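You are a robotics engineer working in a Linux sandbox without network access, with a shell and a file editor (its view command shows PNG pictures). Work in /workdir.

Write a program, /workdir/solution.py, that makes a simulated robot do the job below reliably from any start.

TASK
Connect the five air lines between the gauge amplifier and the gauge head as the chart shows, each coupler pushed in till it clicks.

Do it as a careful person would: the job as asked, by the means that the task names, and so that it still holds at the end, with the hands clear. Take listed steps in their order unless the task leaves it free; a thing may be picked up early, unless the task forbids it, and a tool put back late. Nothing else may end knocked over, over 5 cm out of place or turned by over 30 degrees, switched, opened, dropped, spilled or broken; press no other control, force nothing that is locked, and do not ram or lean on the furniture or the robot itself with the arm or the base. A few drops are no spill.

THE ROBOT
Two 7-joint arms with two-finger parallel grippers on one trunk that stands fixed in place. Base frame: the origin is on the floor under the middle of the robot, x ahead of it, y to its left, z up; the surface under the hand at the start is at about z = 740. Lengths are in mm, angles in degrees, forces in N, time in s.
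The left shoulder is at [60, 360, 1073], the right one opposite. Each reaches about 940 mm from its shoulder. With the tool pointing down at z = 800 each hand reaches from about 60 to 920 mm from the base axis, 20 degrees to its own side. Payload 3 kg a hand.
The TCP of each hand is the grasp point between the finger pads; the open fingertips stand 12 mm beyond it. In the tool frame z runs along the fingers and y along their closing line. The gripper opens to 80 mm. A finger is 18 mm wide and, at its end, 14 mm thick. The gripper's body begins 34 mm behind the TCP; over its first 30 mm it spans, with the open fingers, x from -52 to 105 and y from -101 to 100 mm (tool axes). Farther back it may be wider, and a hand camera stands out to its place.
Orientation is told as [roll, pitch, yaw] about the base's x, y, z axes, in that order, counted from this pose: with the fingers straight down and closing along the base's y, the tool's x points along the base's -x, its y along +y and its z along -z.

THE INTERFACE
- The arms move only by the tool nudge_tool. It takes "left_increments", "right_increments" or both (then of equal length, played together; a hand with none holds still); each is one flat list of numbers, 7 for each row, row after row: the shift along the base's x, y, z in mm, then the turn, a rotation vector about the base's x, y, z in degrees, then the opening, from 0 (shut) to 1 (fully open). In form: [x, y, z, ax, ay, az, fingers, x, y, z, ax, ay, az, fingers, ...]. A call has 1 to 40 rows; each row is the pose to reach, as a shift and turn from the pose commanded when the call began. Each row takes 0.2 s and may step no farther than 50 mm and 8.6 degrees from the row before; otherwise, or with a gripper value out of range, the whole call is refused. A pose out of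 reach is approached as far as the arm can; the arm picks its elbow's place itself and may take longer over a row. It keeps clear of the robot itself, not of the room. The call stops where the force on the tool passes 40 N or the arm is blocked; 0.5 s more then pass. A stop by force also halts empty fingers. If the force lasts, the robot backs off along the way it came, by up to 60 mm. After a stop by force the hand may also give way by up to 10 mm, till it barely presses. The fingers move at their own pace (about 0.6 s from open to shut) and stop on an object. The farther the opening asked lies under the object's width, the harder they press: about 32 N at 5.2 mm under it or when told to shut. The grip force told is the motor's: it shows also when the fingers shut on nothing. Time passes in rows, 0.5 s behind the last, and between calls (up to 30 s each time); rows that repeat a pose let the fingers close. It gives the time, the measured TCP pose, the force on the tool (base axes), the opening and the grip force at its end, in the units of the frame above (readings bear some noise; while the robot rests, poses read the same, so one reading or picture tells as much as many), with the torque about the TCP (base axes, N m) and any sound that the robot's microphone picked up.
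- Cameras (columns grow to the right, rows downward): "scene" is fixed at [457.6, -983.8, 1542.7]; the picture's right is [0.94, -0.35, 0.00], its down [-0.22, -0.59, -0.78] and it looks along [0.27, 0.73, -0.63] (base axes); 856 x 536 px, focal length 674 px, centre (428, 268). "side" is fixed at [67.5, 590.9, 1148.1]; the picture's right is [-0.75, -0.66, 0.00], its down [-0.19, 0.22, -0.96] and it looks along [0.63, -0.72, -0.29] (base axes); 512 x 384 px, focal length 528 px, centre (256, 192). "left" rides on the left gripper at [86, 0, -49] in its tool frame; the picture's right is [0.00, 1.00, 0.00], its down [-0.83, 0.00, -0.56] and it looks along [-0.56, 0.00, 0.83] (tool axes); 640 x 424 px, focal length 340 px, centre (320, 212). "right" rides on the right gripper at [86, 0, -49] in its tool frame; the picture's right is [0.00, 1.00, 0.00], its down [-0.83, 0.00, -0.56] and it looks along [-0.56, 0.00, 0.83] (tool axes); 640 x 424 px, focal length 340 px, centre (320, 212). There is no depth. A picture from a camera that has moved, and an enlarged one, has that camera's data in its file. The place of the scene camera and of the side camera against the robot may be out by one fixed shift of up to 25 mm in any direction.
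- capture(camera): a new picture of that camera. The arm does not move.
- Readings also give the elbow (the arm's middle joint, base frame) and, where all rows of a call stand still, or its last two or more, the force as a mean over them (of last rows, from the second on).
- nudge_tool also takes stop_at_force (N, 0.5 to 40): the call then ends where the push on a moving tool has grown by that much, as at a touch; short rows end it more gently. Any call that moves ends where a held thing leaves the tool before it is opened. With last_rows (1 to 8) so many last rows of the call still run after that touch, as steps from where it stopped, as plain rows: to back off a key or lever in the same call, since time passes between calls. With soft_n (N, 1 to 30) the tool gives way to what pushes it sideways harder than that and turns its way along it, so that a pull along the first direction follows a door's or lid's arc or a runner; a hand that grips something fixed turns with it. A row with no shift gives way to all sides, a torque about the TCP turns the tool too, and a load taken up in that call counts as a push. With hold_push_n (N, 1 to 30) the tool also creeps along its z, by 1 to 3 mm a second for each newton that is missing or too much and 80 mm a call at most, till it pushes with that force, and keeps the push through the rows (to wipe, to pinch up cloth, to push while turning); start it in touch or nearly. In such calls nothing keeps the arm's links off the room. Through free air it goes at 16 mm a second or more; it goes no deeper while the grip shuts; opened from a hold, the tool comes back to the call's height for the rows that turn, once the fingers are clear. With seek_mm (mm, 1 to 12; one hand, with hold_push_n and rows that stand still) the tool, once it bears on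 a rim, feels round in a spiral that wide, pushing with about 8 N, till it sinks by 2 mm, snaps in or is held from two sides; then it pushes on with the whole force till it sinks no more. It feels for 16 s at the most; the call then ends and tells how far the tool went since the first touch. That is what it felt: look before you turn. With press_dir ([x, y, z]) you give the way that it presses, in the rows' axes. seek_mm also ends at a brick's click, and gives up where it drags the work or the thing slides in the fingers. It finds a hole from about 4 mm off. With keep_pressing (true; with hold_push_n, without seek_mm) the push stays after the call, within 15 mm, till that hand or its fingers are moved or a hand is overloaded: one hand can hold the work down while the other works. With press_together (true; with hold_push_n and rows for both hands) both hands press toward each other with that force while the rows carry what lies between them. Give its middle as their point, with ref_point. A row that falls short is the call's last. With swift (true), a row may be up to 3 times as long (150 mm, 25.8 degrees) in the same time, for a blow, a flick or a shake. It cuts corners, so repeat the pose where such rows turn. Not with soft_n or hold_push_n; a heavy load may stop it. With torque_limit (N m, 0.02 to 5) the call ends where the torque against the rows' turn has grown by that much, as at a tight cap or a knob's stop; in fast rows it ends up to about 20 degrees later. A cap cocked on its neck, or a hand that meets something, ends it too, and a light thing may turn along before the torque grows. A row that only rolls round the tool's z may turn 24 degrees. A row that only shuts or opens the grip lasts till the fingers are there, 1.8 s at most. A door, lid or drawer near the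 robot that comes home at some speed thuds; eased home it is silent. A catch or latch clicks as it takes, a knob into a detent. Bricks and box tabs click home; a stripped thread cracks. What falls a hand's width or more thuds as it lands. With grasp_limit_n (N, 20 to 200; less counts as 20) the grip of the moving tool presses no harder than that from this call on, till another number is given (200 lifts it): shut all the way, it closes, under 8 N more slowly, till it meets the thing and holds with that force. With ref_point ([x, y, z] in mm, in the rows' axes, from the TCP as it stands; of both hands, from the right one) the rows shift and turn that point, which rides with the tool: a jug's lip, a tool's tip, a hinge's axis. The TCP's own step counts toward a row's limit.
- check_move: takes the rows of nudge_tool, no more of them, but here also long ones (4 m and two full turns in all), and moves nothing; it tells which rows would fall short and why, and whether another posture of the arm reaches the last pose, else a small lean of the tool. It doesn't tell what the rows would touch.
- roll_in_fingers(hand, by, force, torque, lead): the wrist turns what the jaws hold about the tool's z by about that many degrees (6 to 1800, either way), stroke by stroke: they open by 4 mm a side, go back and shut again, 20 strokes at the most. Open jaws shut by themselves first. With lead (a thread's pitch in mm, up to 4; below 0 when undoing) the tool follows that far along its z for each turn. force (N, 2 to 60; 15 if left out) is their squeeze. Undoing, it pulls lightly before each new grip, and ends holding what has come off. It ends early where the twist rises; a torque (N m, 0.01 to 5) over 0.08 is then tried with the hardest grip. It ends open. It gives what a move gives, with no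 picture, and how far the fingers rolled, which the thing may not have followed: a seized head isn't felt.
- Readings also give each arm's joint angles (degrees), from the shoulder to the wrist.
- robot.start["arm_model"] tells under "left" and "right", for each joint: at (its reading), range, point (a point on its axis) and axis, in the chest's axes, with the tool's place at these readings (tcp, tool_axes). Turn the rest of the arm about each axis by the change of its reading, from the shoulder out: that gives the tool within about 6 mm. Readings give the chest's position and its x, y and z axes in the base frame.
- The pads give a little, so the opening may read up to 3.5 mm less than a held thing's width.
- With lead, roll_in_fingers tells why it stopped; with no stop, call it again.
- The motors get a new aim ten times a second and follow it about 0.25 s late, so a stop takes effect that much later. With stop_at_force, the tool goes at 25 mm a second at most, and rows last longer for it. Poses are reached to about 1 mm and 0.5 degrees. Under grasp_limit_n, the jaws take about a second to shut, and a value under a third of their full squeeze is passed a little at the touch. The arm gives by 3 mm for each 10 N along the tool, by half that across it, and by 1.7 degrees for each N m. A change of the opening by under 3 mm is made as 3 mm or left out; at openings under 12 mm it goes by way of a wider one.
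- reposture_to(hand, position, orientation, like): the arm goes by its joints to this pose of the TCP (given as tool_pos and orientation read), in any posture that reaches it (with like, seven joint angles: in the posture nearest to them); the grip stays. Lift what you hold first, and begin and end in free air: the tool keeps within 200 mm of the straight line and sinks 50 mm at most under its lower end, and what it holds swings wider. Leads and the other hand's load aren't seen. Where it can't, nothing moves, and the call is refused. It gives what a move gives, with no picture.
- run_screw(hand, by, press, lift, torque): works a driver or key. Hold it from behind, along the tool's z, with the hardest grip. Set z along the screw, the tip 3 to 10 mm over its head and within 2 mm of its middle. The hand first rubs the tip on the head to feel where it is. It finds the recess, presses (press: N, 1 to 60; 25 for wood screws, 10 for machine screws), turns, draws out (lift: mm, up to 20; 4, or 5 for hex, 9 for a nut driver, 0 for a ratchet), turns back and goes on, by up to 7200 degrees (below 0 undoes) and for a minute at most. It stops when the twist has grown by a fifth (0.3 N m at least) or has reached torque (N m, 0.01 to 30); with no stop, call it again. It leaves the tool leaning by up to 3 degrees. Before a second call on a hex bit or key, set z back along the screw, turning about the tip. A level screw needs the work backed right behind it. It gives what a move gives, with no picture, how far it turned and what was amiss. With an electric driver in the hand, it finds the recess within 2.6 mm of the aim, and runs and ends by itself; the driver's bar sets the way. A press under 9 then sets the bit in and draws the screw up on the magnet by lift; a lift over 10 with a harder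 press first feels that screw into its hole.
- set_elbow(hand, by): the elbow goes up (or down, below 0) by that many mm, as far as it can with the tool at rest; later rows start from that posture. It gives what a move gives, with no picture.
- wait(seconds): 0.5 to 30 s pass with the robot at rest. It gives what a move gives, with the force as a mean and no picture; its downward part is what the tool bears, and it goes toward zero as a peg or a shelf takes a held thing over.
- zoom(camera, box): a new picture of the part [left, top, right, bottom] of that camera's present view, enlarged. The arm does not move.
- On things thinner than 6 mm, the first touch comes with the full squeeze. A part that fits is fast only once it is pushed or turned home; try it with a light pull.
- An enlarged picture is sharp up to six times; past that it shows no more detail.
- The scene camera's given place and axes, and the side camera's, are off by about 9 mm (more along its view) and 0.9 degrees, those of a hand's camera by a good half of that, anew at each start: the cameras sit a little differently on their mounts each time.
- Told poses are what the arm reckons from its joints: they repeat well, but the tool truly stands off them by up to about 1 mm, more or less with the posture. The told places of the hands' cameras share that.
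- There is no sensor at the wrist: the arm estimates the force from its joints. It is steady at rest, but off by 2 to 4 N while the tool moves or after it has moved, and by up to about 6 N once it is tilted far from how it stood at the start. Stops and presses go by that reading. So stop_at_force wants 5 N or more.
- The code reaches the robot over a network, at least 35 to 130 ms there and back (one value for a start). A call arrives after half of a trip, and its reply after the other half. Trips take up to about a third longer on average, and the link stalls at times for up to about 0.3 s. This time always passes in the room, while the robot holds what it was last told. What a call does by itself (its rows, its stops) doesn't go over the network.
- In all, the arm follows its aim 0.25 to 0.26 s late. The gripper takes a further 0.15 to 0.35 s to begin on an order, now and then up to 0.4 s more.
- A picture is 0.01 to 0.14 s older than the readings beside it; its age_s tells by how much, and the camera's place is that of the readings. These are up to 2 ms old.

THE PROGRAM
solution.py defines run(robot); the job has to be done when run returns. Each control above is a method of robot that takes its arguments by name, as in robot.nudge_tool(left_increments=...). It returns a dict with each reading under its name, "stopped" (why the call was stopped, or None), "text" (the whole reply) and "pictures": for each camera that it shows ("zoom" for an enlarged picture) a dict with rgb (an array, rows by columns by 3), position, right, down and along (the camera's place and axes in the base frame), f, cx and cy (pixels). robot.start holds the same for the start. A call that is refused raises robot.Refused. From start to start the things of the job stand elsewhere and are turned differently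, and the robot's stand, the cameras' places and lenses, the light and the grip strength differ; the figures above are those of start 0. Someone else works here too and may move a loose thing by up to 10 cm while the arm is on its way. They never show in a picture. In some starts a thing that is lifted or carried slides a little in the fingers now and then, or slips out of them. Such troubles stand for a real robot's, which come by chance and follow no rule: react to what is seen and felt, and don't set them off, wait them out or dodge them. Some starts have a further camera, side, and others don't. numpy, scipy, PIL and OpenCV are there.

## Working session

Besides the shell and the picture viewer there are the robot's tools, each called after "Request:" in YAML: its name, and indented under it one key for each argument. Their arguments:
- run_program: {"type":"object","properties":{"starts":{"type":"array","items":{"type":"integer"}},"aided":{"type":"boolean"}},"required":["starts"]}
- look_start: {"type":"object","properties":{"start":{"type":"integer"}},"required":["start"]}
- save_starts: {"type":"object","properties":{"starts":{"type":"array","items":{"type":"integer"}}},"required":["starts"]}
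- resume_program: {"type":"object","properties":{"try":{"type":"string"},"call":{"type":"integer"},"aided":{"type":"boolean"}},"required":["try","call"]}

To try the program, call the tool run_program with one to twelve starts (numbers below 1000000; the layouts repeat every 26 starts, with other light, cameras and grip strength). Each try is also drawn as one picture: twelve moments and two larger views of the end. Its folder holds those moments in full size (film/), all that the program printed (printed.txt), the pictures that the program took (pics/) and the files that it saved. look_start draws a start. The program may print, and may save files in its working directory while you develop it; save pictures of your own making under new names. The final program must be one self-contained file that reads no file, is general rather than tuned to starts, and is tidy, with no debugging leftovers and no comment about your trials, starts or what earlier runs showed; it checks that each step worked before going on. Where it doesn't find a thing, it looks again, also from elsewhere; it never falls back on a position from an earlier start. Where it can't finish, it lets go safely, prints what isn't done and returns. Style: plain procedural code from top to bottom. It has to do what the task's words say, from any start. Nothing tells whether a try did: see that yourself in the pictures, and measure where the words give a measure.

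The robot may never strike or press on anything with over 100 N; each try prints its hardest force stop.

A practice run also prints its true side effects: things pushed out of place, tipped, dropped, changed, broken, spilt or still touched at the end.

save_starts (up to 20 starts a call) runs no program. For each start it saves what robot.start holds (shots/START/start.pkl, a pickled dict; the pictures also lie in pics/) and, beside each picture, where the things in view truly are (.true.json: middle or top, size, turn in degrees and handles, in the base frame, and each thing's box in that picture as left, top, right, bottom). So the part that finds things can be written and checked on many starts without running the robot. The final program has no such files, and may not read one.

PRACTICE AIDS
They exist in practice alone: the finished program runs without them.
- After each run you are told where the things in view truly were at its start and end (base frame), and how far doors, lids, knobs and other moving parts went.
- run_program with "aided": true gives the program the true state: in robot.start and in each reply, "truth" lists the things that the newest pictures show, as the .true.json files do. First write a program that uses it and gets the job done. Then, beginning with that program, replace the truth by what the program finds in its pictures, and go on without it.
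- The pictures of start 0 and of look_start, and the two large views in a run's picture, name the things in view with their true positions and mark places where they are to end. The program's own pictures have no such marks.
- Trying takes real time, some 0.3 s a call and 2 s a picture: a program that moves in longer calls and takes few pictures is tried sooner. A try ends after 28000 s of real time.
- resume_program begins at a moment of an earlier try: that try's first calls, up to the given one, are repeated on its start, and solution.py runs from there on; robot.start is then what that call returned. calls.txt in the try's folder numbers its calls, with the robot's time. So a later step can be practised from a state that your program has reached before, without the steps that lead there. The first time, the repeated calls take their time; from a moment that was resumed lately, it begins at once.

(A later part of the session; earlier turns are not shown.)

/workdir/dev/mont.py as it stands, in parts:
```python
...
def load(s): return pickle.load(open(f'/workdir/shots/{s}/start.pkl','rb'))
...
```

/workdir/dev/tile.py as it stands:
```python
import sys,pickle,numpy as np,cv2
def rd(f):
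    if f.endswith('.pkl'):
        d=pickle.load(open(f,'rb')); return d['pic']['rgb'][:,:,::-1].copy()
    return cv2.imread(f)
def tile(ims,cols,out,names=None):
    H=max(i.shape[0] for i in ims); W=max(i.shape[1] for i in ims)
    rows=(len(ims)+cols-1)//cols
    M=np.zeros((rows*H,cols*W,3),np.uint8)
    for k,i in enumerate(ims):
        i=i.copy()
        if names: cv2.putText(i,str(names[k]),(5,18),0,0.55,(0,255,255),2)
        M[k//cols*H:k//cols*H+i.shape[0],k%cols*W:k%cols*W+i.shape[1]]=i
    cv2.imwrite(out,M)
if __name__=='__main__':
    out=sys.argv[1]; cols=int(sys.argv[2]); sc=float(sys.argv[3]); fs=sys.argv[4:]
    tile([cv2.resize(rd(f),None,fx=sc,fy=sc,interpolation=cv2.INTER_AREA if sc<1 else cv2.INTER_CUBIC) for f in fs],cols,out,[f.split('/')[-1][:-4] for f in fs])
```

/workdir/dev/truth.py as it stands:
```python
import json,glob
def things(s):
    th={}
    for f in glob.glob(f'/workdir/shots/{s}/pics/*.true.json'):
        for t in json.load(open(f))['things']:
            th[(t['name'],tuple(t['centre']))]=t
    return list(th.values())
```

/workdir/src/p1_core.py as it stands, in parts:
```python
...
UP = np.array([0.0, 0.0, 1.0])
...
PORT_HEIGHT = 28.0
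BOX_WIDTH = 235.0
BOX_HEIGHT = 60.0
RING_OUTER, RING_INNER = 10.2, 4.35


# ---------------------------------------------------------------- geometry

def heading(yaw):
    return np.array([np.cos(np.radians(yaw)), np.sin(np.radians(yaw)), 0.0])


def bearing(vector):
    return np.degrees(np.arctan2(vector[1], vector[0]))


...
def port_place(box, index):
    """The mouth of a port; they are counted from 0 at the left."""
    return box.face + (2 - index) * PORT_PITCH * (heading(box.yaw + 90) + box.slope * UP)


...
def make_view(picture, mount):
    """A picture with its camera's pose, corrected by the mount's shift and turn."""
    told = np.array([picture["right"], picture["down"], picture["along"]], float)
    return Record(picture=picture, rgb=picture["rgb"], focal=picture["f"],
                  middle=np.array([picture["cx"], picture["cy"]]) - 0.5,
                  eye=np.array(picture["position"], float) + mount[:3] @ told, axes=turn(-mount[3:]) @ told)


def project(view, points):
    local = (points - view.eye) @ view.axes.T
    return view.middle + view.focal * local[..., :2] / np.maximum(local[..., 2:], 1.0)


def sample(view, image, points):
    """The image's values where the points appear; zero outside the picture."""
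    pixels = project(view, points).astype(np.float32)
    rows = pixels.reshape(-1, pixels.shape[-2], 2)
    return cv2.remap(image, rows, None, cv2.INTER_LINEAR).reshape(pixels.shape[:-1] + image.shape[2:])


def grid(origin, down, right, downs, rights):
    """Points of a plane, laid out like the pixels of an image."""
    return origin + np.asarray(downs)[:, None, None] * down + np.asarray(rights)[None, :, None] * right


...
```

View /workdir/dev/v/rc.png

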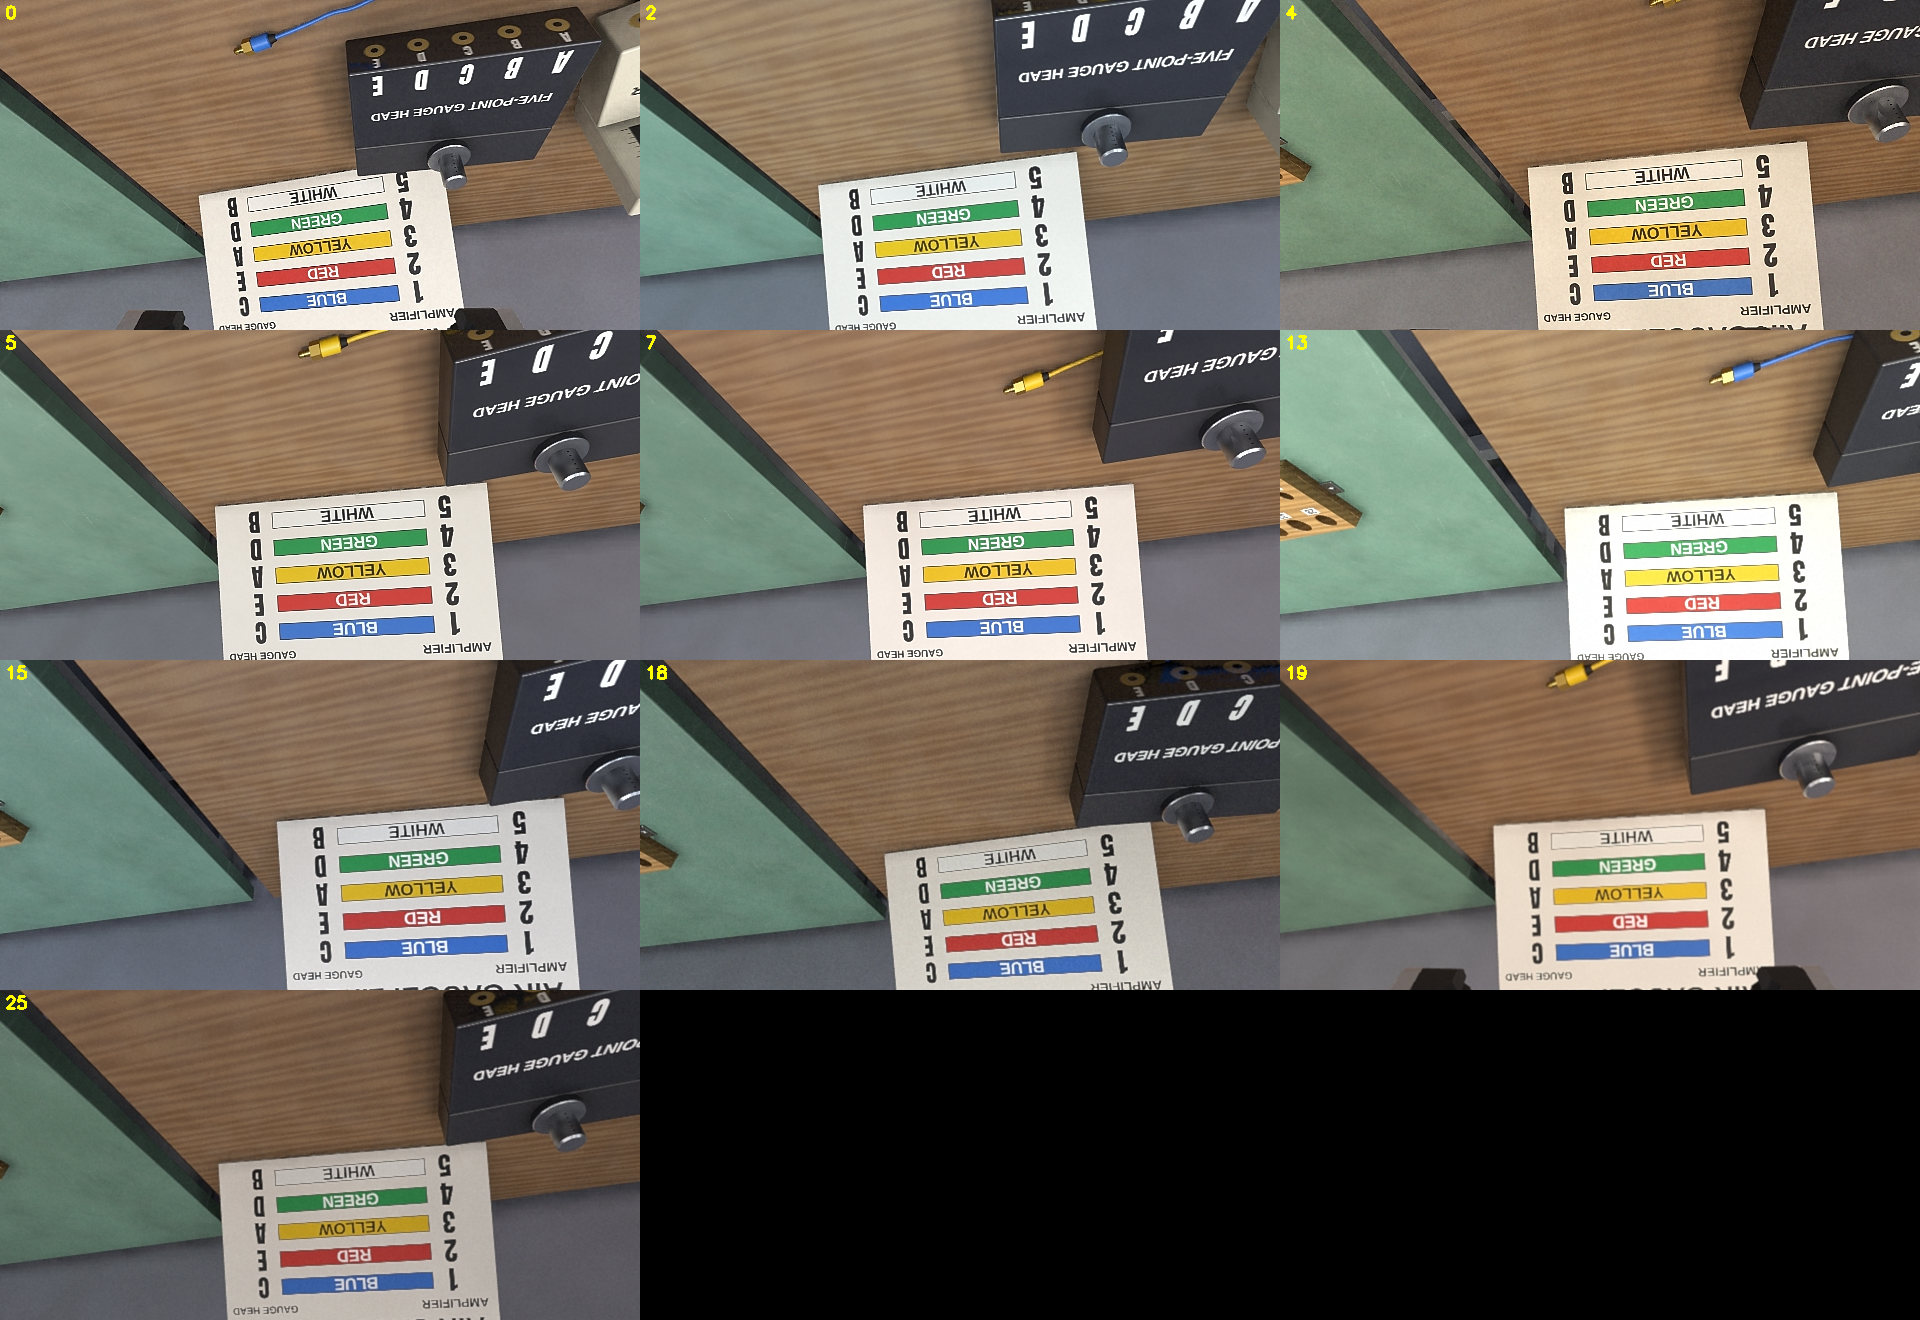

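View /workdir/dev/v/lk.png

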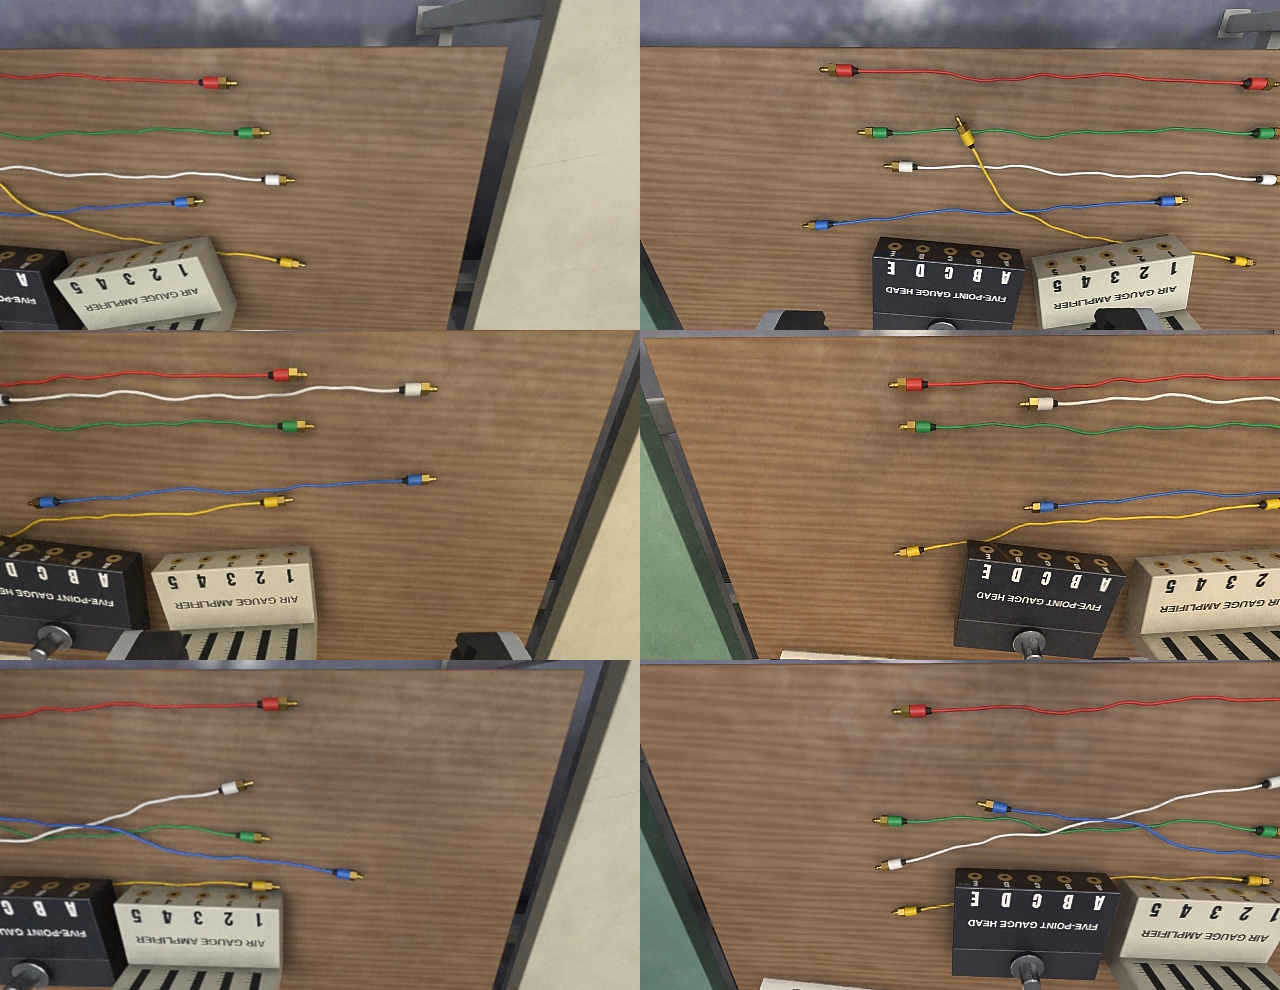

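```bash
cd /workdir && python3 - <<'E'
import sys,pickle; sys.path.insert(0,'dev')
import numpy as np
np.set_printoptions(precision=1,suppress=True,linewidth=200)
d=pickle.load(open('runs/019_start4/rL.pkl','rb'))
t=d['truth']; print(type(t), t.keys() if isinstance(t,dict) else len(t))
from truth import things
for t in things(4): 
    if 'coupler' not in t['name']: print({k:v for k,v in t.items() if k!='box'})
for s in range(26):
    for t in things(s):
        if 'chart' in t['name']: print(s,t['centre'],t.get('size'),t.get('yaw'),t.get('tilt'))
E
```

```text
<class 'list'> 15
{'name': 'blue air line', 'centre': [631.0, 131.0, 743.0], 'corners': [[615.0, 386.0, 747.0], [647.0, -123.0, 747.0], [647.0, -123.0, 747.0], [615.0, 386.0, 747.0]], 'top_z': 747.0}
{'name': 'red air line', 'centre': [481.0, -52.0, 743.0], 'corners': [[479.0, 203.0, 747.0], [484.0, -307.0, 747.0], [484.0, -307.0, 747.0], [479.0, 203.0, 747.0]], 'top_z': 747.0}
{'name': 'yellow air line', 'centre': [680.0, -73.0, 743.0], 'corners': [[649.0, 179.0, 747.0], [719.0, -324.0, 748.0], [719.0, -324.0, 748.0], [649.0, 179.0, 747.0]], 'top_z': 748.0}
{'name': 'green air line', 'centre': [537.0, -43.0, 743.0], 'corners': [[540.0, 212.0, 747.0], [535.0, -298.0, 747.0], [535.0, -298.0, 747.0], [540.0, 212.0, 747.0]], 'top_z': 747.0}
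{'name': 'white air line', 'centre': [501.0, 114.0, 743.0], 'corners': [[496.0, 369.0, 747.0], [507.0, -141.0, 747.0], [507.0, -141.0, 747.0], [496.0, 369.0, 747.0]], 'top_z': 747.0}
{'name': 'gauge head', 'centre': [803.0, -150.0, 797.0], 'size': [235.0, 170.0, 110.0], 'yaw': -98.0, 'tilt': 1, 'foot_top_z': [740.0, 853.0]}
```

```bash
cd /workdir && python3 - <<'E'
import sys,pickle; sys.path.insert(0,'dev')
import numpy as np
d=pickle.load(open('runs/019_start4/rL.pkl','rb'))
print([t['name'] for t in d['truth']])
from truth import things
print(sorted(set(t['name'] for s in range(26) for t in things(s))))
E
cat shots/4/pics/*scene.true.json | head -c 600; ls shots/4/pics
```

```text
['blue air line', 'blue coupler', 'blue coupler', 'red air line', 'red coupler', 'red coupler', 'yellow air line', 'yellow coupler', 'yellow coupler', 'green air line', 'green coupler', 'green coupler', 'white air line', 'white coupler', 'white coupler']
['blue air line', 'blue coupler', 'gauge amplifier', 'gauge head', 'green air line', 'green coupler', 'red air line', 'red coupler', 'white air line', 'white coupler', 'yellow air line', 'yellow coupler']
{"time_s": 0.0, "things": [{"name": "blue air line", "centre": [631.0, 131.0, 743.0], "corners": [[615.0, 386.0, 747.0], [647.0, -123.0, 747.0], [647.0, -123.0, 747.0], [615.0, 386.0, 747.0]], "top_z": 747.0, "box": [432, 241, 469, 472]}, {"name": "blue coupler", "centre": [614.0, 409.0, 747.0], "size": [17.0, 15.0, 50.0], "yaw": -176.0, "tilt": 90, "foot_top_z": [740.0, 755.0], "box": [465, 472, 476, 503]}, {"name": "blue coupler", "centre": [649.0, -146.0, 747.0], "size": [17.0, 15.0, 50.0], "yaw": -176.0, "tilt": 90, "foot_top_z": [740.0, 755.0], "box": [427, 223, 435, 242]}, {"name": "red 000_left.json
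000_left.png
000_left.true.json
000_right.json
000_right.png
000_right.true.json
000_scene.json
000_scene.png
000_scene.true.json
000_side.json
000_side.png
000_side.true.json
```

```bash
cd /workdir && cat > dev/env.py <<'E'
import sys,pickle,glob,os,time
sys.path.insert(0,'/workdir/dev')
for f in sorted(glob.glob('/workdir/src/p*.py')): exec(compile(open(f).read(),f,'exec'))
from tile import tile
np.set_printoptions(precision=1,suppress=True,linewidth=220)
def ld(f):
    d=pickle.load(open(f,'rb')); h='left' if os.path.basename(f).lstrip('0123456789_')[0]=='l' else 'right'
    d['view']=make_view(d['pic'],d['mount'][h] if 'mount' in d else np.zeros(6)); return d
S19=[0,2,4,5,7,13,15,18,19,25]
E
cat > dev/c1.py <<'E'
exec(open('/workdir/dev/env.py').read())
def corners(view):
    L=np.log(view.rgb.astype(np.float32)+8); rg=L[...,0]-L[...,1]; bg=L[...,2]-L[...,1]
    ms=[(bg>0.25)&(rg<-0.2),(rg>0.7)&(bg>-0.3),(bg<-0.85)&(rg<0.4),(rg<-0.5)&(bg<-0.2)]
    out=[]
    for m in ms:
        m=cv2.morphologyEx(m.astype(np.uint8),cv2.MORPH_CLOSE,np.ones((3,9)))
        cs,_=cv2.findContours(m,cv2.RETR_EXTERNAL,cv2.CHAIN_APPROX_NONE)
        cs=[c for c in cs if 110<cv2.boundingRect(c)[2]<200 and cv2.boundingRect(c)[3]<50]
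        c=max(cs,key=cv2.contourArea)[:,0].astype(float)
        # picture is upside down: order TL,TR,BR,BL in chart terms
        out.append([c[np.argmax(c@d)]+0.5*np.sign(d) for d in ((1,1),(-1,1),(-1,-1),(1,-1))])
    return np.array(out)
ims=[]
for s in S19:
    v=ld(f'runs/019_start{s}/rC.pkl')['view']; C=corners(v)
    def model(x):
        o,yaw,tilt,h,p=x[:3],x[3],x[4],x[5],x[6]
        r=heading(yaw-90); d=-(np.sin(np.radians(tilt))*UP+np.cos(np.radians(tilt))*heading(yaw))
        return np.array([[o+r*a*80+d*(k*p+b*h/2) for a,b in ((-1,-1),(1,-1),(1,1),(-1,1))] for k in range(4)]),r,d
    f=least_squares(lambda x:(project(v,model(x)[0])-C).ravel(),[980,-500,880,-15,60,20,30])
    _,r,d=model(f.x); print(s,f.x,np.abs(f.fun).max())
    ims.append(sample(v,v.rgb,grid(f.x[:3],d,r,np.arange(-90,170,.8),np.arange(-160,160,.8)))[...,::-1])
tile(ims[:8],4,'dev/v/c1.png')
E
python3 dev/c1.py
```

```text
0 [ 913.3 -462.4  976.3   -1.4   60.3   16.6   29.9] 1.4759774570837862
2 [ 893.4 -478.8  973.6   -4.7   60.1   15.    30.2] 3.4233742275888517
4 [ 895.2 -389.5  974.3   -6.8   58.5   15.2   30.1] 1.8096976749617966
5 [ 895.8 -425.9  975.1   -7.1   61.7   15.8   29.9] 1.0847832058427684
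7 [ 901.8 -421.1  972.3   -7.2   59.9   15.4   30. ] 1.7475271081634105
13 [ 928.  -364.7  971.2   -9.7   61.2   14.3   30.3] 1.0168653870568392
15 [ 900.5 -360.   971.9   -8.3   60.2   14.9   30.2] 1.5564802041231474Traceback (most recent call last):
  File "/workdir/dev/c1.py", line 16, in <module>
    v=ld(f'runs/019_start{s}/rC.pkl')['view']; C=corners(v)
                                                 ~~~~~~~^^^
  File "/workdir/dev/c1.py", line 10, in corners
    c=max(cs,key=cv2.contourArea)[:,0].astype(float)
      ~~~^^^^^^^^^^^^^^^^^^^^^^^^
ValueError: max() iterable argument is empty
```

View /workdir/dev/v/c1.png

```text
The path /workdir/dev/v/c1.png does not exist. Please provide a valid path.
```

```bash
cd /workdir && cat > dev/c1.py <<'E'
exec(open('/workdir/dev/env.py').read())
def find_bars(view):
    rgb=cv2.GaussianBlur(view.rgb.astype(np.float32),(0,0),0.7)
    floor=rgb.min(2)
    paper=(floor>0.72*np.percentile(floor,96))&(floor>0.7*rgb.max(2))
    n,lab,st,ce=cv2.connectedComponentsWithStats((~paper).astype(np.uint8),connectivity=4)
    out=[]
    for k in range(1,n):
        if not 500<st[k,4]<12000: continue
        pts=np.argwhere(lab==k)[:,::-1].astype(np.float32)
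        hull=cv2.convexHull(pts)
        (cx,cy),(w,h),a=cv2.minAreaRect(hull)
        if st[k,4]<0.6*w*h or not 5<max(w,h)/min(w,h)<16: continue
        al=heading(a if w>h else a+90)[:2]; 
        right=view.axes[:2]@np.cross(view.axes[2],UP)
        al=al*np.sign(al@right); dn=np.array([-al[1],al[0]])
        out.append(np.array([pts[np.argmax(pts@(a*al+b*dn))]+0.5*(a*al+b*dn) for a,b in ((-1,-1),(1,-1),(1,1),(-1,1))]))
    return np.array(sorted(out,key=lambda c:c.mean(0)@dn))
ims=[]
for s in S19:
    v=ld(f'runs/019_start{s}/rC.pkl')['view']; C=find_bars(v); print(len(C),end=' ')
    def model(x):
        o,yaw,tilt,h,p=x[:3],x[3],x[4],x[5],x[6]
        r=heading(yaw-90); d=-(np.sin(np.radians(tilt))*UP+np.cos(np.radians(tilt))*heading(yaw))
        return np.array([[o+r*a*115+d*(k*p+b*h/2) for a,b in ((-1,-1),(1,-1),(1,1),(-1,1))] for k in range(4)]),r,d
    f=least_squares(lambda x:(project(v,model(x)[0])-C[:4]).ravel(),[980,-500,880,-15,60,20,30])
    _,r,d=model(f.x); print(s,f.x,np.abs(f.fun).max())
    ims.append(sample(v,v.rgb,grid(f.x[:3],d,r,np.arange(-130,250,1.),np.arange(-230,230,1.)))[...,::-1])
tile(ims[:8],4,'dev/v/c1.png')
E
python3 dev/c1.py
```

```text
4 0 [1070.9 -499.6  925.7   -1.1   59.1   25.    42.8] 0.5114300992389644
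4 2 [1033.  -521.3  927.1   -3.3   59.8   24.7   42.4] 1.1547095174745436
4 4 [1042.  -396.4  925.7   -5.9   60.1   25.2   42.4] 0.6997115474260909
4 5 [1043.3 -449.1  927.    -6.9   59.3   25.4   42.6] 0.5694291206499713
4 7 [1048.  -440.3  925.1   -6.5   59.1   24.7   42.4] 0.9935947894011008
4 13 [1085.8 -359.5  923.6   -8.8   58.4   24.4   42.8] 1.0433698628422974
4 15 [1047.1 -353.   924.3   -7.7   59.6   24.7   42.7] 0.8370701808611329
4 18 [1075.4 -422.3  925.1   -1.9   58.6   25.1   42.7] 0.7145194630905962
4 19 [1043.9 -464.   922.3   -9.1   58.6   24.    42.6] 0.9053045720849013
4 25 [1044.2 -452.8  924.    -7.6   58.6   24.5   42.7] 1.073066856673563
```

View /workdir/dev/v/c1.png

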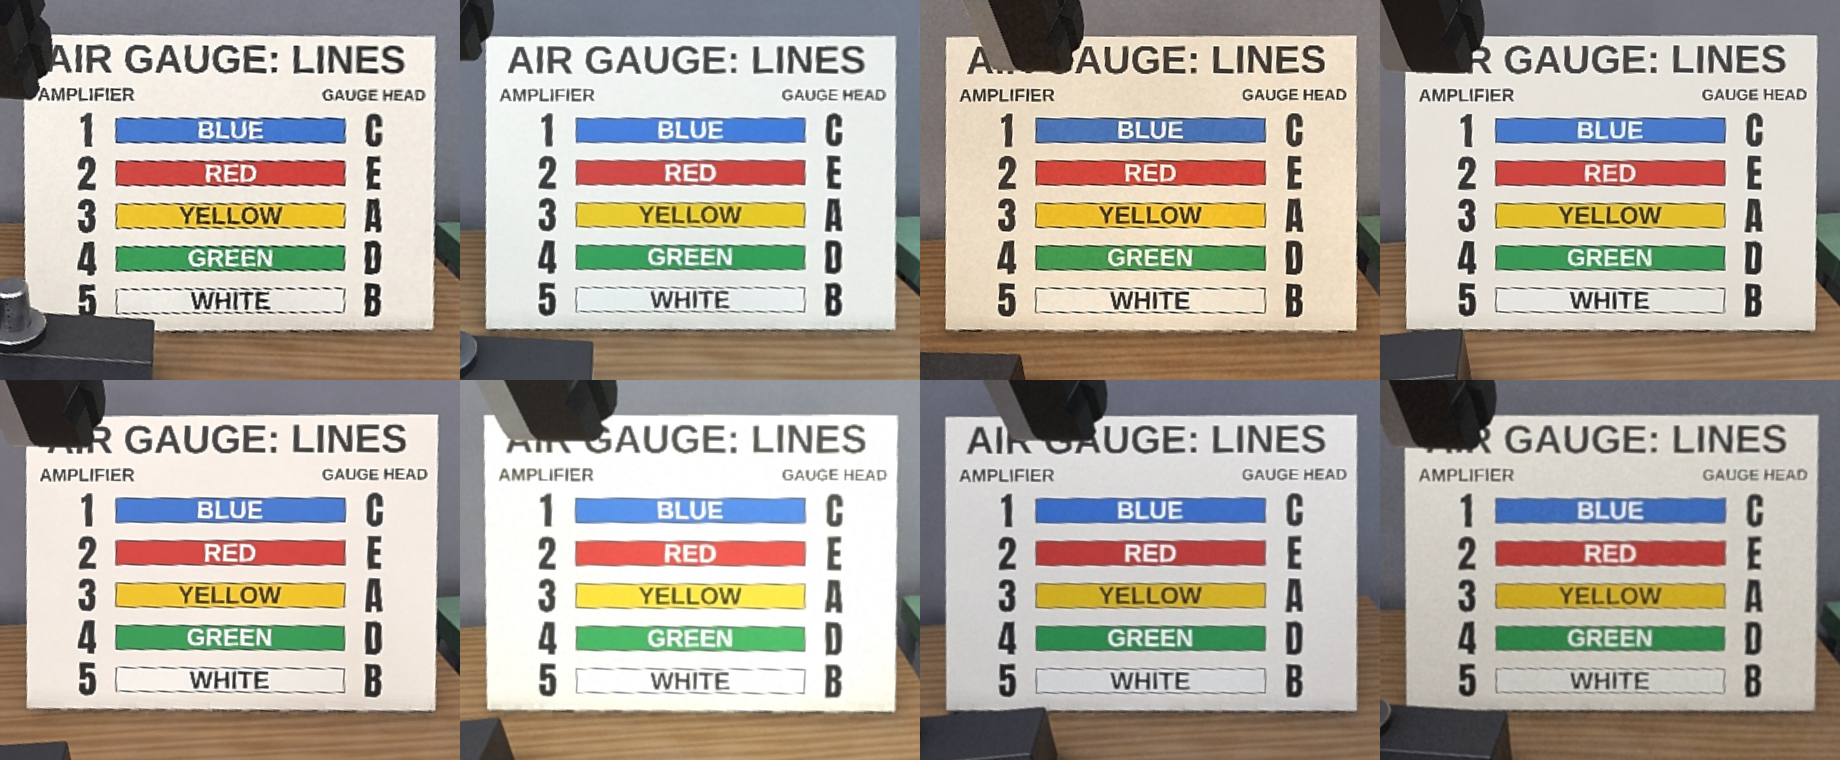

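```bash
cd /workdir && cat > dev/c2.py <<'E'
exec(open('/workdir/dev/env.py').read())
ims=[]
for s in (0,13,18):
    B=ld(f'runs/019_start{s}/rC.pkl')['boxes']
    for h,n in (('l','amplifier'),('r','gauge head')):
        b=B[n]
        for k in ('V2','L'):
            v=ld(f'runs/019_start{s}/{h}{k}.pkl')['view']
            im=sample(v,v.rgb,grid(b.face+32*UP,-heading(b.yaw),heading(b.yaw-90),np.arange(-180,20,.7),np.arange(-140,140,.7)))[...,::-1].copy()
            for y in (0,-50,-100,-150): cv2.line(im,(0,int((y+180)/.7)),(12,int((y+180)/.7)),(0,0,255))
            for y in (-117.5,117.5): cv2.line(im,(int((y+140)/.7),250),(int((y+140)/.7),290),(0,0,255))
            ims.append(im)
tile(ims,4,'dev/v/c1.png')
E
python3 dev/c2.py
```

```text
(no output)
```

View /workdir/dev/v/c1.png

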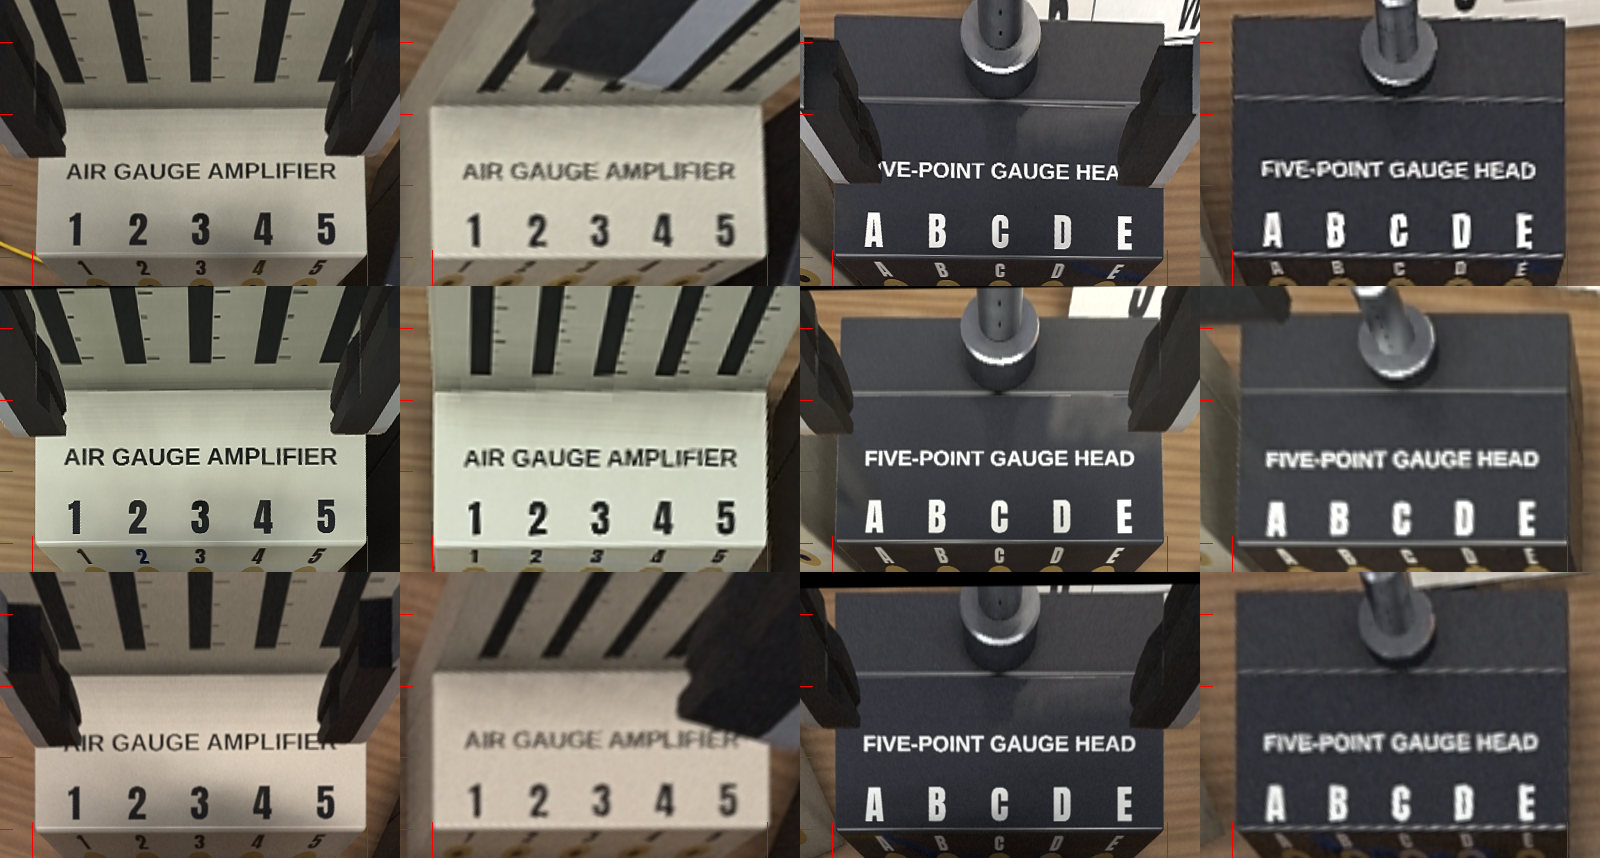

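```bash
cd /workdir && cat > src/p2_chart.py <<'E'


# ---------------------------------------------------------------- the chart

def log_colours(rgb):
    """Red and blue against green, and the brightness, all as logarithms."""
    red, green, blue = np.moveaxis(np.log(rgb.astype(np.float32) + 8), -1, 0)
    return np.stack([red - green, blue - green, (red + green + blue) / 3], -1)


def grey(view):
    return cv2.GaussianBlur(view.rgb.astype(np.float32).mean(2), (0, 0), 0.6)


def read_labels(view, box):
    """Small pictures, dark on light, of the labels over a box's five ports."""
    back, right = heading(box.yaw), heading(box.yaw - 90)
    ink = grey(view) * (-1 if box.name == "gauge head" else 1)
    return [sample(view, ink, grid(port_place(box, index) + 18.5 * back + (BOX_HEIGHT - PORT_HEIGHT) * UP,
                                   -back, right, np.arange(-14, 14.1, 0.5), np.arange(-9, 9.1, 0.5)))
            for index in range(5)]


def find_bars(view):
    """The corners of the coloured bars on a sheet of paper, from the top bar down."""
    rgb = cv2.GaussianBlur(view.rgb.astype(np.float32), (0, 0), 0.7)
    palest = rgb.min(2)
    paper = (palest > 0.72 * np.percentile(palest, 96)) & (palest > 0.7 * rgb.max(2))
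    count, patches, stats, _ = cv2.connectedComponentsWithStats((~paper).astype(np.uint8), connectivity=4)
    level = view.axes[:2] @ np.cross(view.axes[2], UP)
    bars = []
    for number in range(1, count):
        area = stats[number, cv2.CC_STAT_AREA]
        if not 400 < area < 15000:
            continue
        pixels = np.argwhere(patches == number)[:, ::-1].astype(np.float32)
        _, sides, angle = cv2.minAreaRect(pixels)
        if area > 0.6 * sides[0] * sides[1] and 5 * min(sides) < max(sides) < 16 * min(sides):
            right = heading(angle if sides[0] > sides[1] else angle + 90)[:2]
            right *= np.sign(right @ level)
            outward = CORNERS @ np.array([right, [-right[1], right[0]]])
            bars.append(pixels[np.argmax(pixels @ outward.T, 0)] + outward / 2)
    return sorted(bars, key=lambda corners: corners.mean(0) @ [-level[1], level[0]])


def match_glyphs(view, centres, down, right, labels):
    """For each glyph on the chart the port that bears it, and how sure the second worst match is."""
    scale, image = 35 / 24, grey(view)
    glyphs = [sample(view, image, grid(centre, down, right, scale * np.arange(-17, 17.1, 0.5),
                                       scale * np.arange(-12, 12.1, 0.5))) for centre in centres]
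    alike = np.array([[cv2.matchTemplate(glyph, label, cv2.TM_CCOEFF_NORMED).max() for label in labels]
                      for glyph in glyphs])
    rows, ports = linear_sum_assignment(-alike)
    return ports, np.sort(alike[rows, ports] * (alike.argmax(1) == ports))[1]


def read_chart(view, boxes):
    """The chart's place and, for each colour, its port on either box; None if it can't be read."""
    bars = find_bars(view)
    if len(bars) != 4:
        return None
    lens = np.array([[view.focal, 0, view.middle[0]], [0, view.focal, view.middle[1]], [0, 0, 1]])
    for white_row in range(5):
        model = np.array([[118 * x, 12.8 * y + CHART_ROW * row, 0] for row in range(5) if row != white_row
                          for x, y in CORNERS])
        _, spin, shift = cv2.solvePnP(model, np.concatenate(bars), lens, None, flags=cv2.SOLVEPNP_SQPNP)
        right, down, _ = cv2.Rodrigues(spin)[0].T @ view.axes
        rows = view.eye + shift.ravel() @ view.axes + np.outer(np.arange(5), CHART_ROW * down)
        numbers, sure = match_glyphs(view, rows - 147 * right, down, right, boxes["amplifier"].labels)
        letters, also_sure = match_glyphs(view, rows + 147 * right, down, right, boxes["gauge head"].labels)
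        if min(sure, also_sure) > 0.8:
            ends = rows[:, None] + np.r_[-108:-70:4, 72:110:4][:, None] * right
            tints = np.median(sample(view, log_colours(view.rgb), ends), 1)[:, :2]
            colours = linear_sum_assignment(np.linalg.norm(tints[:, None] - list(TINTS.values()), axis=2))[1]
            ports = {list(TINTS)[colour]: {"amplifier": int(number), "gauge head": int(letter)}
                     for colour, number, letter in zip(colours, numbers, letters)}
            return Record(ports=ports, foot=rows[0] + 205 * down, yaw=bearing(right) + 90)
    return None
E
python3 - <<'E'
s=open('/workdir/src/p1_core.py').read()
s=s.replace('''RING_OUTER, RING_INNER = 10.2, 4.35
''','''RING_OUTER, RING_INNER = 10.2, 4.35

CHART_ROW = 43.6
CORNERS = np.array([[-1, -1], [1, -1], [1, 1], [-1, 1]])
TINTS = {"blue": (-0.5, 0.5), "red": (1.0, -0.05), "yellow": (0.17, -1.3), "green": (-0.8, -0.5), "white": (0.0, 0.0)}
''').replace("BOX_WIDTH = 235.0","BOX_WIDTH = 230.0")
open('/workdir/src/p1_core.py','w').write(s)
E
cat > dev/c3.py <<'E'
exec(open('/workdir/dev/env.py').read())
mg=match_glyphs
def match_glyphs(*a):
    r=mg(*a); print('%.2f'%r[1],end=' '); return r
for s in S19:
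    d=ld(f'runs/019_start{s}/rC.pkl'); B=d['boxes']
    for h,n in (('l','amplifier'),('r','gauge head')): B[n].labels=read_labels(ld(f'runs/019_start{s}/{h}V2.pkl')['view'],B[n])
    c=read_chart(d['view'],B)
    print(s,c and ({k:tuple(v.values()) for k,v in c.ports.items()},c.foot,round(c.yaw)))
E
python3 dev/c3.py; ls runs/017_start1/*.pkl runs/014_start1/*.pkl; python3 dev/tile.py dev/v/g.png 3 0.6 runs/017_start1/g*.pkl
```

```text
0.94 0.96 0 ({'white': (4, 1), 'blue': (0, 2), 'red': (1, 4), 'yellow': (2, 0), 'green': (3, 3)}, array([1000.1, -501.3,  782.9]), 0)
0.00 0.25 0.00 0.00 0.00 0.00 0.00 0.00 0.00 0.96 2 None
0.97 0.97 4 ({'white': (4, 1), 'blue': (0, 2), 'red': (1, 4), 'yellow': (2, 0), 'green': (3, 3)}, array([ 974.8, -388.5,  781.8]), -6)
0.95 0.96 5 ({'white': (4, 1), 'blue': (0, 2), 'red': (1, 4), 'yellow': (2, 0), 'green': (3, 3)}, array([ 974.2, -441.6,  783.8]), -6)
0.98 0.00 0.00 0.00 0.00 0.00 -0.00 0.00 0.98 0.97 7 ({'blue': (0, 2), 'red': (1, 4), 'yellow': (2, 0), 'green': (3, 3), 'white': (4, 1)}, array([ 956.3, -429. ,  745.4]), -8)
0.96 0.29 0.24 0.00 0.00 0.00 0.00 0.00 0.96 0.97 13 ({'blue': (0, 2), 'red': (1, 4), 'yellow': (2, 0), 'green': (3, 3), 'white': (4, 1)}, array([ 992.4, -342.1,  744.7]), -10)
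0.92 0.95 15 ({'white': (4, 1), 'blue': (0, 2), 'red': (1, 4), 'yellow': (2, 0), 'green': (3, 3)}, array([ 977.4, -341. ,  781.5]), -9)
0.93 0.23 0.38 0.00 0.20 0.00 0.00 0.00 0.94 0.95 18 ({'blue': (0, 2), 'red': (1, 4), 'yellow': (2, 0), 'green': (3, 3), 'white': (4, 1)}, array([ 983.4, -419.3,  744.8]), -3)
0.96 0.29 0.00 0.00 0.28 0.00 0.00 -0.00 0.96 0.95 19 ({'blue': (0, 2), 'red': (1, 4), 'yellow': (2, 0), 'green': (3, 3), 'white': (4, 1)}, array([ 951.6, -448.6,  742.4]), -10)
0.93 0.00 0.34 0.00 0.00 0.14 0.00 0.00 0.95 0.93 25 ({'blue': (0, 2), 'red': (1, 4), 'yellow': (2, 0), 'green': (3, 3), 'white': (4, 1)}, array([ 952. , -439. ,  744.2]), -10)
runs/014_start1/a.pkl
runs/014_start1/k.pkl
runs/014_start1/k12.pkl
runs/014_start1/k15.pkl
runs/014_start1/k17.pkl
runs/014_start1/k8.pkl
runs/017_start1/g0_10_753.pkl
runs/017_start1/g0_10_755.pkl
runs/017_start1/g0_10_757.pkl
runs/017_start1/g0_13_753.pkl
runs/017_start1/g0_8_753.pkl
runs/017_start1/g16_12_755.pkl
runs/017_start1/g16_14_755.pkl
runs/017_start1/g8_10_754.pkl
runs/017_start1/g8_12_754.pkl
runs/017_start1/g8_12_756.pkl
runs/017_start1/pad.pkl
runs/017_start1/x.pkl
```

View /workdir/dev/v/g.png

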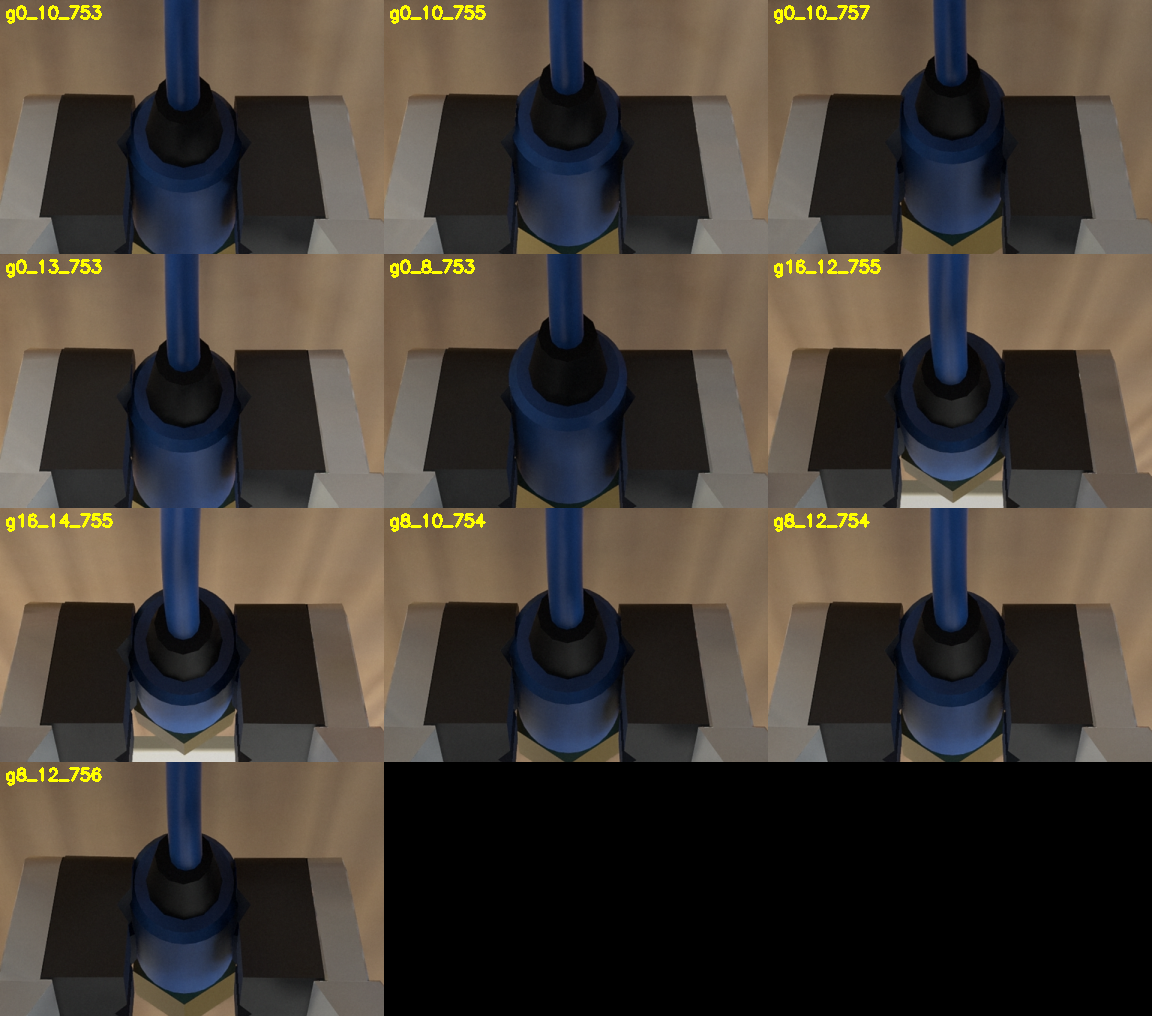

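```bash
cd /workdir && python3 - <<'E'
s=open('/workdir/src/p2_chart.py').read()
i=s.index('def match_glyphs')
s=s[:i]+'''def match_glyphs(view, centres, down, right, labels):
    """For each glyph on the chart the port that bears it, and how well they match, the worst first."""
    scale, image = 35 / 24, grey(view)
    glyphs = [sample(view, image, grid(centre, down, right, scale * np.arange(-17, 17.1, 0.5),
                                       scale * np.arange(-12, 12.1, 0.5))) for centre in centres]
    alike = np.array([[cv2.matchTemplate(glyph, label, cv2.TM_CCOEFF_NORMED).max() for label in labels]
                      for glyph in glyphs])
    rows, ports = linear_sum_assignment(-alike)
    return ports, np.sort(alike[rows, ports] * (alike.argmax(1) == ports))


def read_chart(view, boxes):
    """The chart's place and, for each colour, its port on either box; None if it can't be read."""
    bars = find_bars(view)
    if len(bars) != 4:
        return None
    lens = np.array([[view.focal, 0, view.middle[0]], [0, view.focal, view.middle[1]], [0, 0, 1]])
    readings = []
    for white_row in range(5):
        model = np.array([[118 * x, 12.8 * y + CHART_ROW * row, 0] for row in range(5) if row != white_row
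                          for x, y in CORNERS])
        _, spin, shift = cv2.solvePnP(model, np.concatenate(bars), lens, None, flags=cv2.SOLVEPNP_SQPNP)
        right, down, _ = cv2.Rodrigues(spin)[0].T @ view.axes
        rows = view.eye + shift.ravel() @ view.axes + np.outer(np.arange(5), CHART_ROW * down)
        numbers, number_matches = match_glyphs(view, rows - 147 * right, down, right, boxes["amplifier"].labels)
        letters, letter_matches = match_glyphs(view, rows + 147 * right, down, right, boxes["gauge head"].labels)
        if min(number_matches[1], letter_matches[1]) < 0.8:
            continue
        ends = rows[:, None] + np.r_[-108:-70:4, 72:110:4][:, None] * right
        tints = np.median(sample(view, log_colours(view.rgb), ends), 1)[:, :2]
        colours = linear_sum_assignment(np.linalg.norm(tints[:, None] - list(TINTS.values()), axis=2))[1]
        ports = {list(TINTS)[colour]: {"amplifier": int(number), "gauge head": int(letter)}
                 for colour, number, letter in zip(colours, numbers, letters)}
        readings.append(Record(ports=ports, foot=rows[0] + 205 * down, yaw=bearing(right) + 90,
                               score=number_matches.sum() + letter_matches.sum()))
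    return max(readings, key=lambda reading: reading.score, default=None)
'''
open('/workdir/src/p2_chart.py','w').write(s)
E
sed -i '/^mg=/,/return r$/d' dev/c3.py; python3 dev/c3.py | cut -c1-150
cat > dev/o1.py <<'E'
exec(open('/workdir/dev/env.py').read())
ims=[]
for s in (0,4,5,7,13,15,19,25):
    P=grid(np.array([0,0,744.]),-heading(0),-heading(90),-np.arange(900,420,-1.25),-np.arange(520,-620,-1.25))
    a,b=[sample(v,v.rgb,P) for v in (ld(f'runs/019_start{s}/{h}L.pkl')['view'] for h in 'lr')]
    im=np.where((P[...,1:2]>-20),a,b)[...,::-1].copy()
    for bx in ld(f'runs/019_start{s}/rC.pkl')['boxes'].values():
        c=[bx.face+heading(bx.yaw)*u+heading(bx.yaw+90)*w for u,w in ((0,115),(0,-115),(160,-115),(160,115))]
        cv2.polylines(im,[np.int32([[(520-p[1])/1.25,(900-p[0])/1.25] for p in c])],True,(255,0,255))
    ims.append(im)
tile(ims,2,'dev/v/c1.png',(0,4,5,7,13,15,19,25))
E
python3 dev/o1.py
```

```text
0 ({'blue': (0, 2), 'red': (1, 4), 'yellow': (2, 0), 'green': (3, 3), 'white': (4, 1)}, array([ 978. , -501. ,  745.4]), 0)
2 None
4 ({'blue': (0, 2), 'red': (1, 4), 'yellow': (2, 0), 'green': (3, 3), 'white': (4, 1)}, array([ 953.2, -386.2,  744.1]), -6)
5 ({'blue': (0, 2), 'red': (1, 4), 'yellow': (2, 0), 'green': (3, 3), 'white': (4, 1)}, array([ 952.3, -438.9,  746.3]), -6)
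7 ({'blue': (0, 2), 'red': (1, 4), 'yellow': (2, 0), 'green': (3, 3), 'white': (4, 1)}, array([ 956.3, -429. ,  745.4]), -8)
13 ({'blue': (0, 2), 'red': (1, 4), 'yellow': (2, 0), 'green': (3, 3), 'white': (4, 1)}, array([ 992.4, -342.1,  744.7]), -10)
15 ({'blue': (0, 2), 'red': (1, 4), 'yellow': (2, 0), 'green': (3, 3), 'white': (4, 1)}, array([ 955.6, -338. ,  743.8]), -9)
18 ({'blue': (0, 2), 'red': (1, 4), 'yellow': (2, 0), 'green': (3, 3), 'white': (4, 1)}, array([ 983.4, -419.3,  744.8]), -3)
19 ({'blue': (0, 2), 'red': (1, 4), 'yellow': (2, 0), 'green': (3, 3), 'white': (4, 1)}, array([ 951.6, -448.6,  742.4]), -10)
25 ({'blue': (0, 2), 'red': (1, 4), 'yellow': (2, 0), 'green': (3, 3), 'white': (4, 1)}, array([ 952. , -439. ,  744.2]), -10)
```

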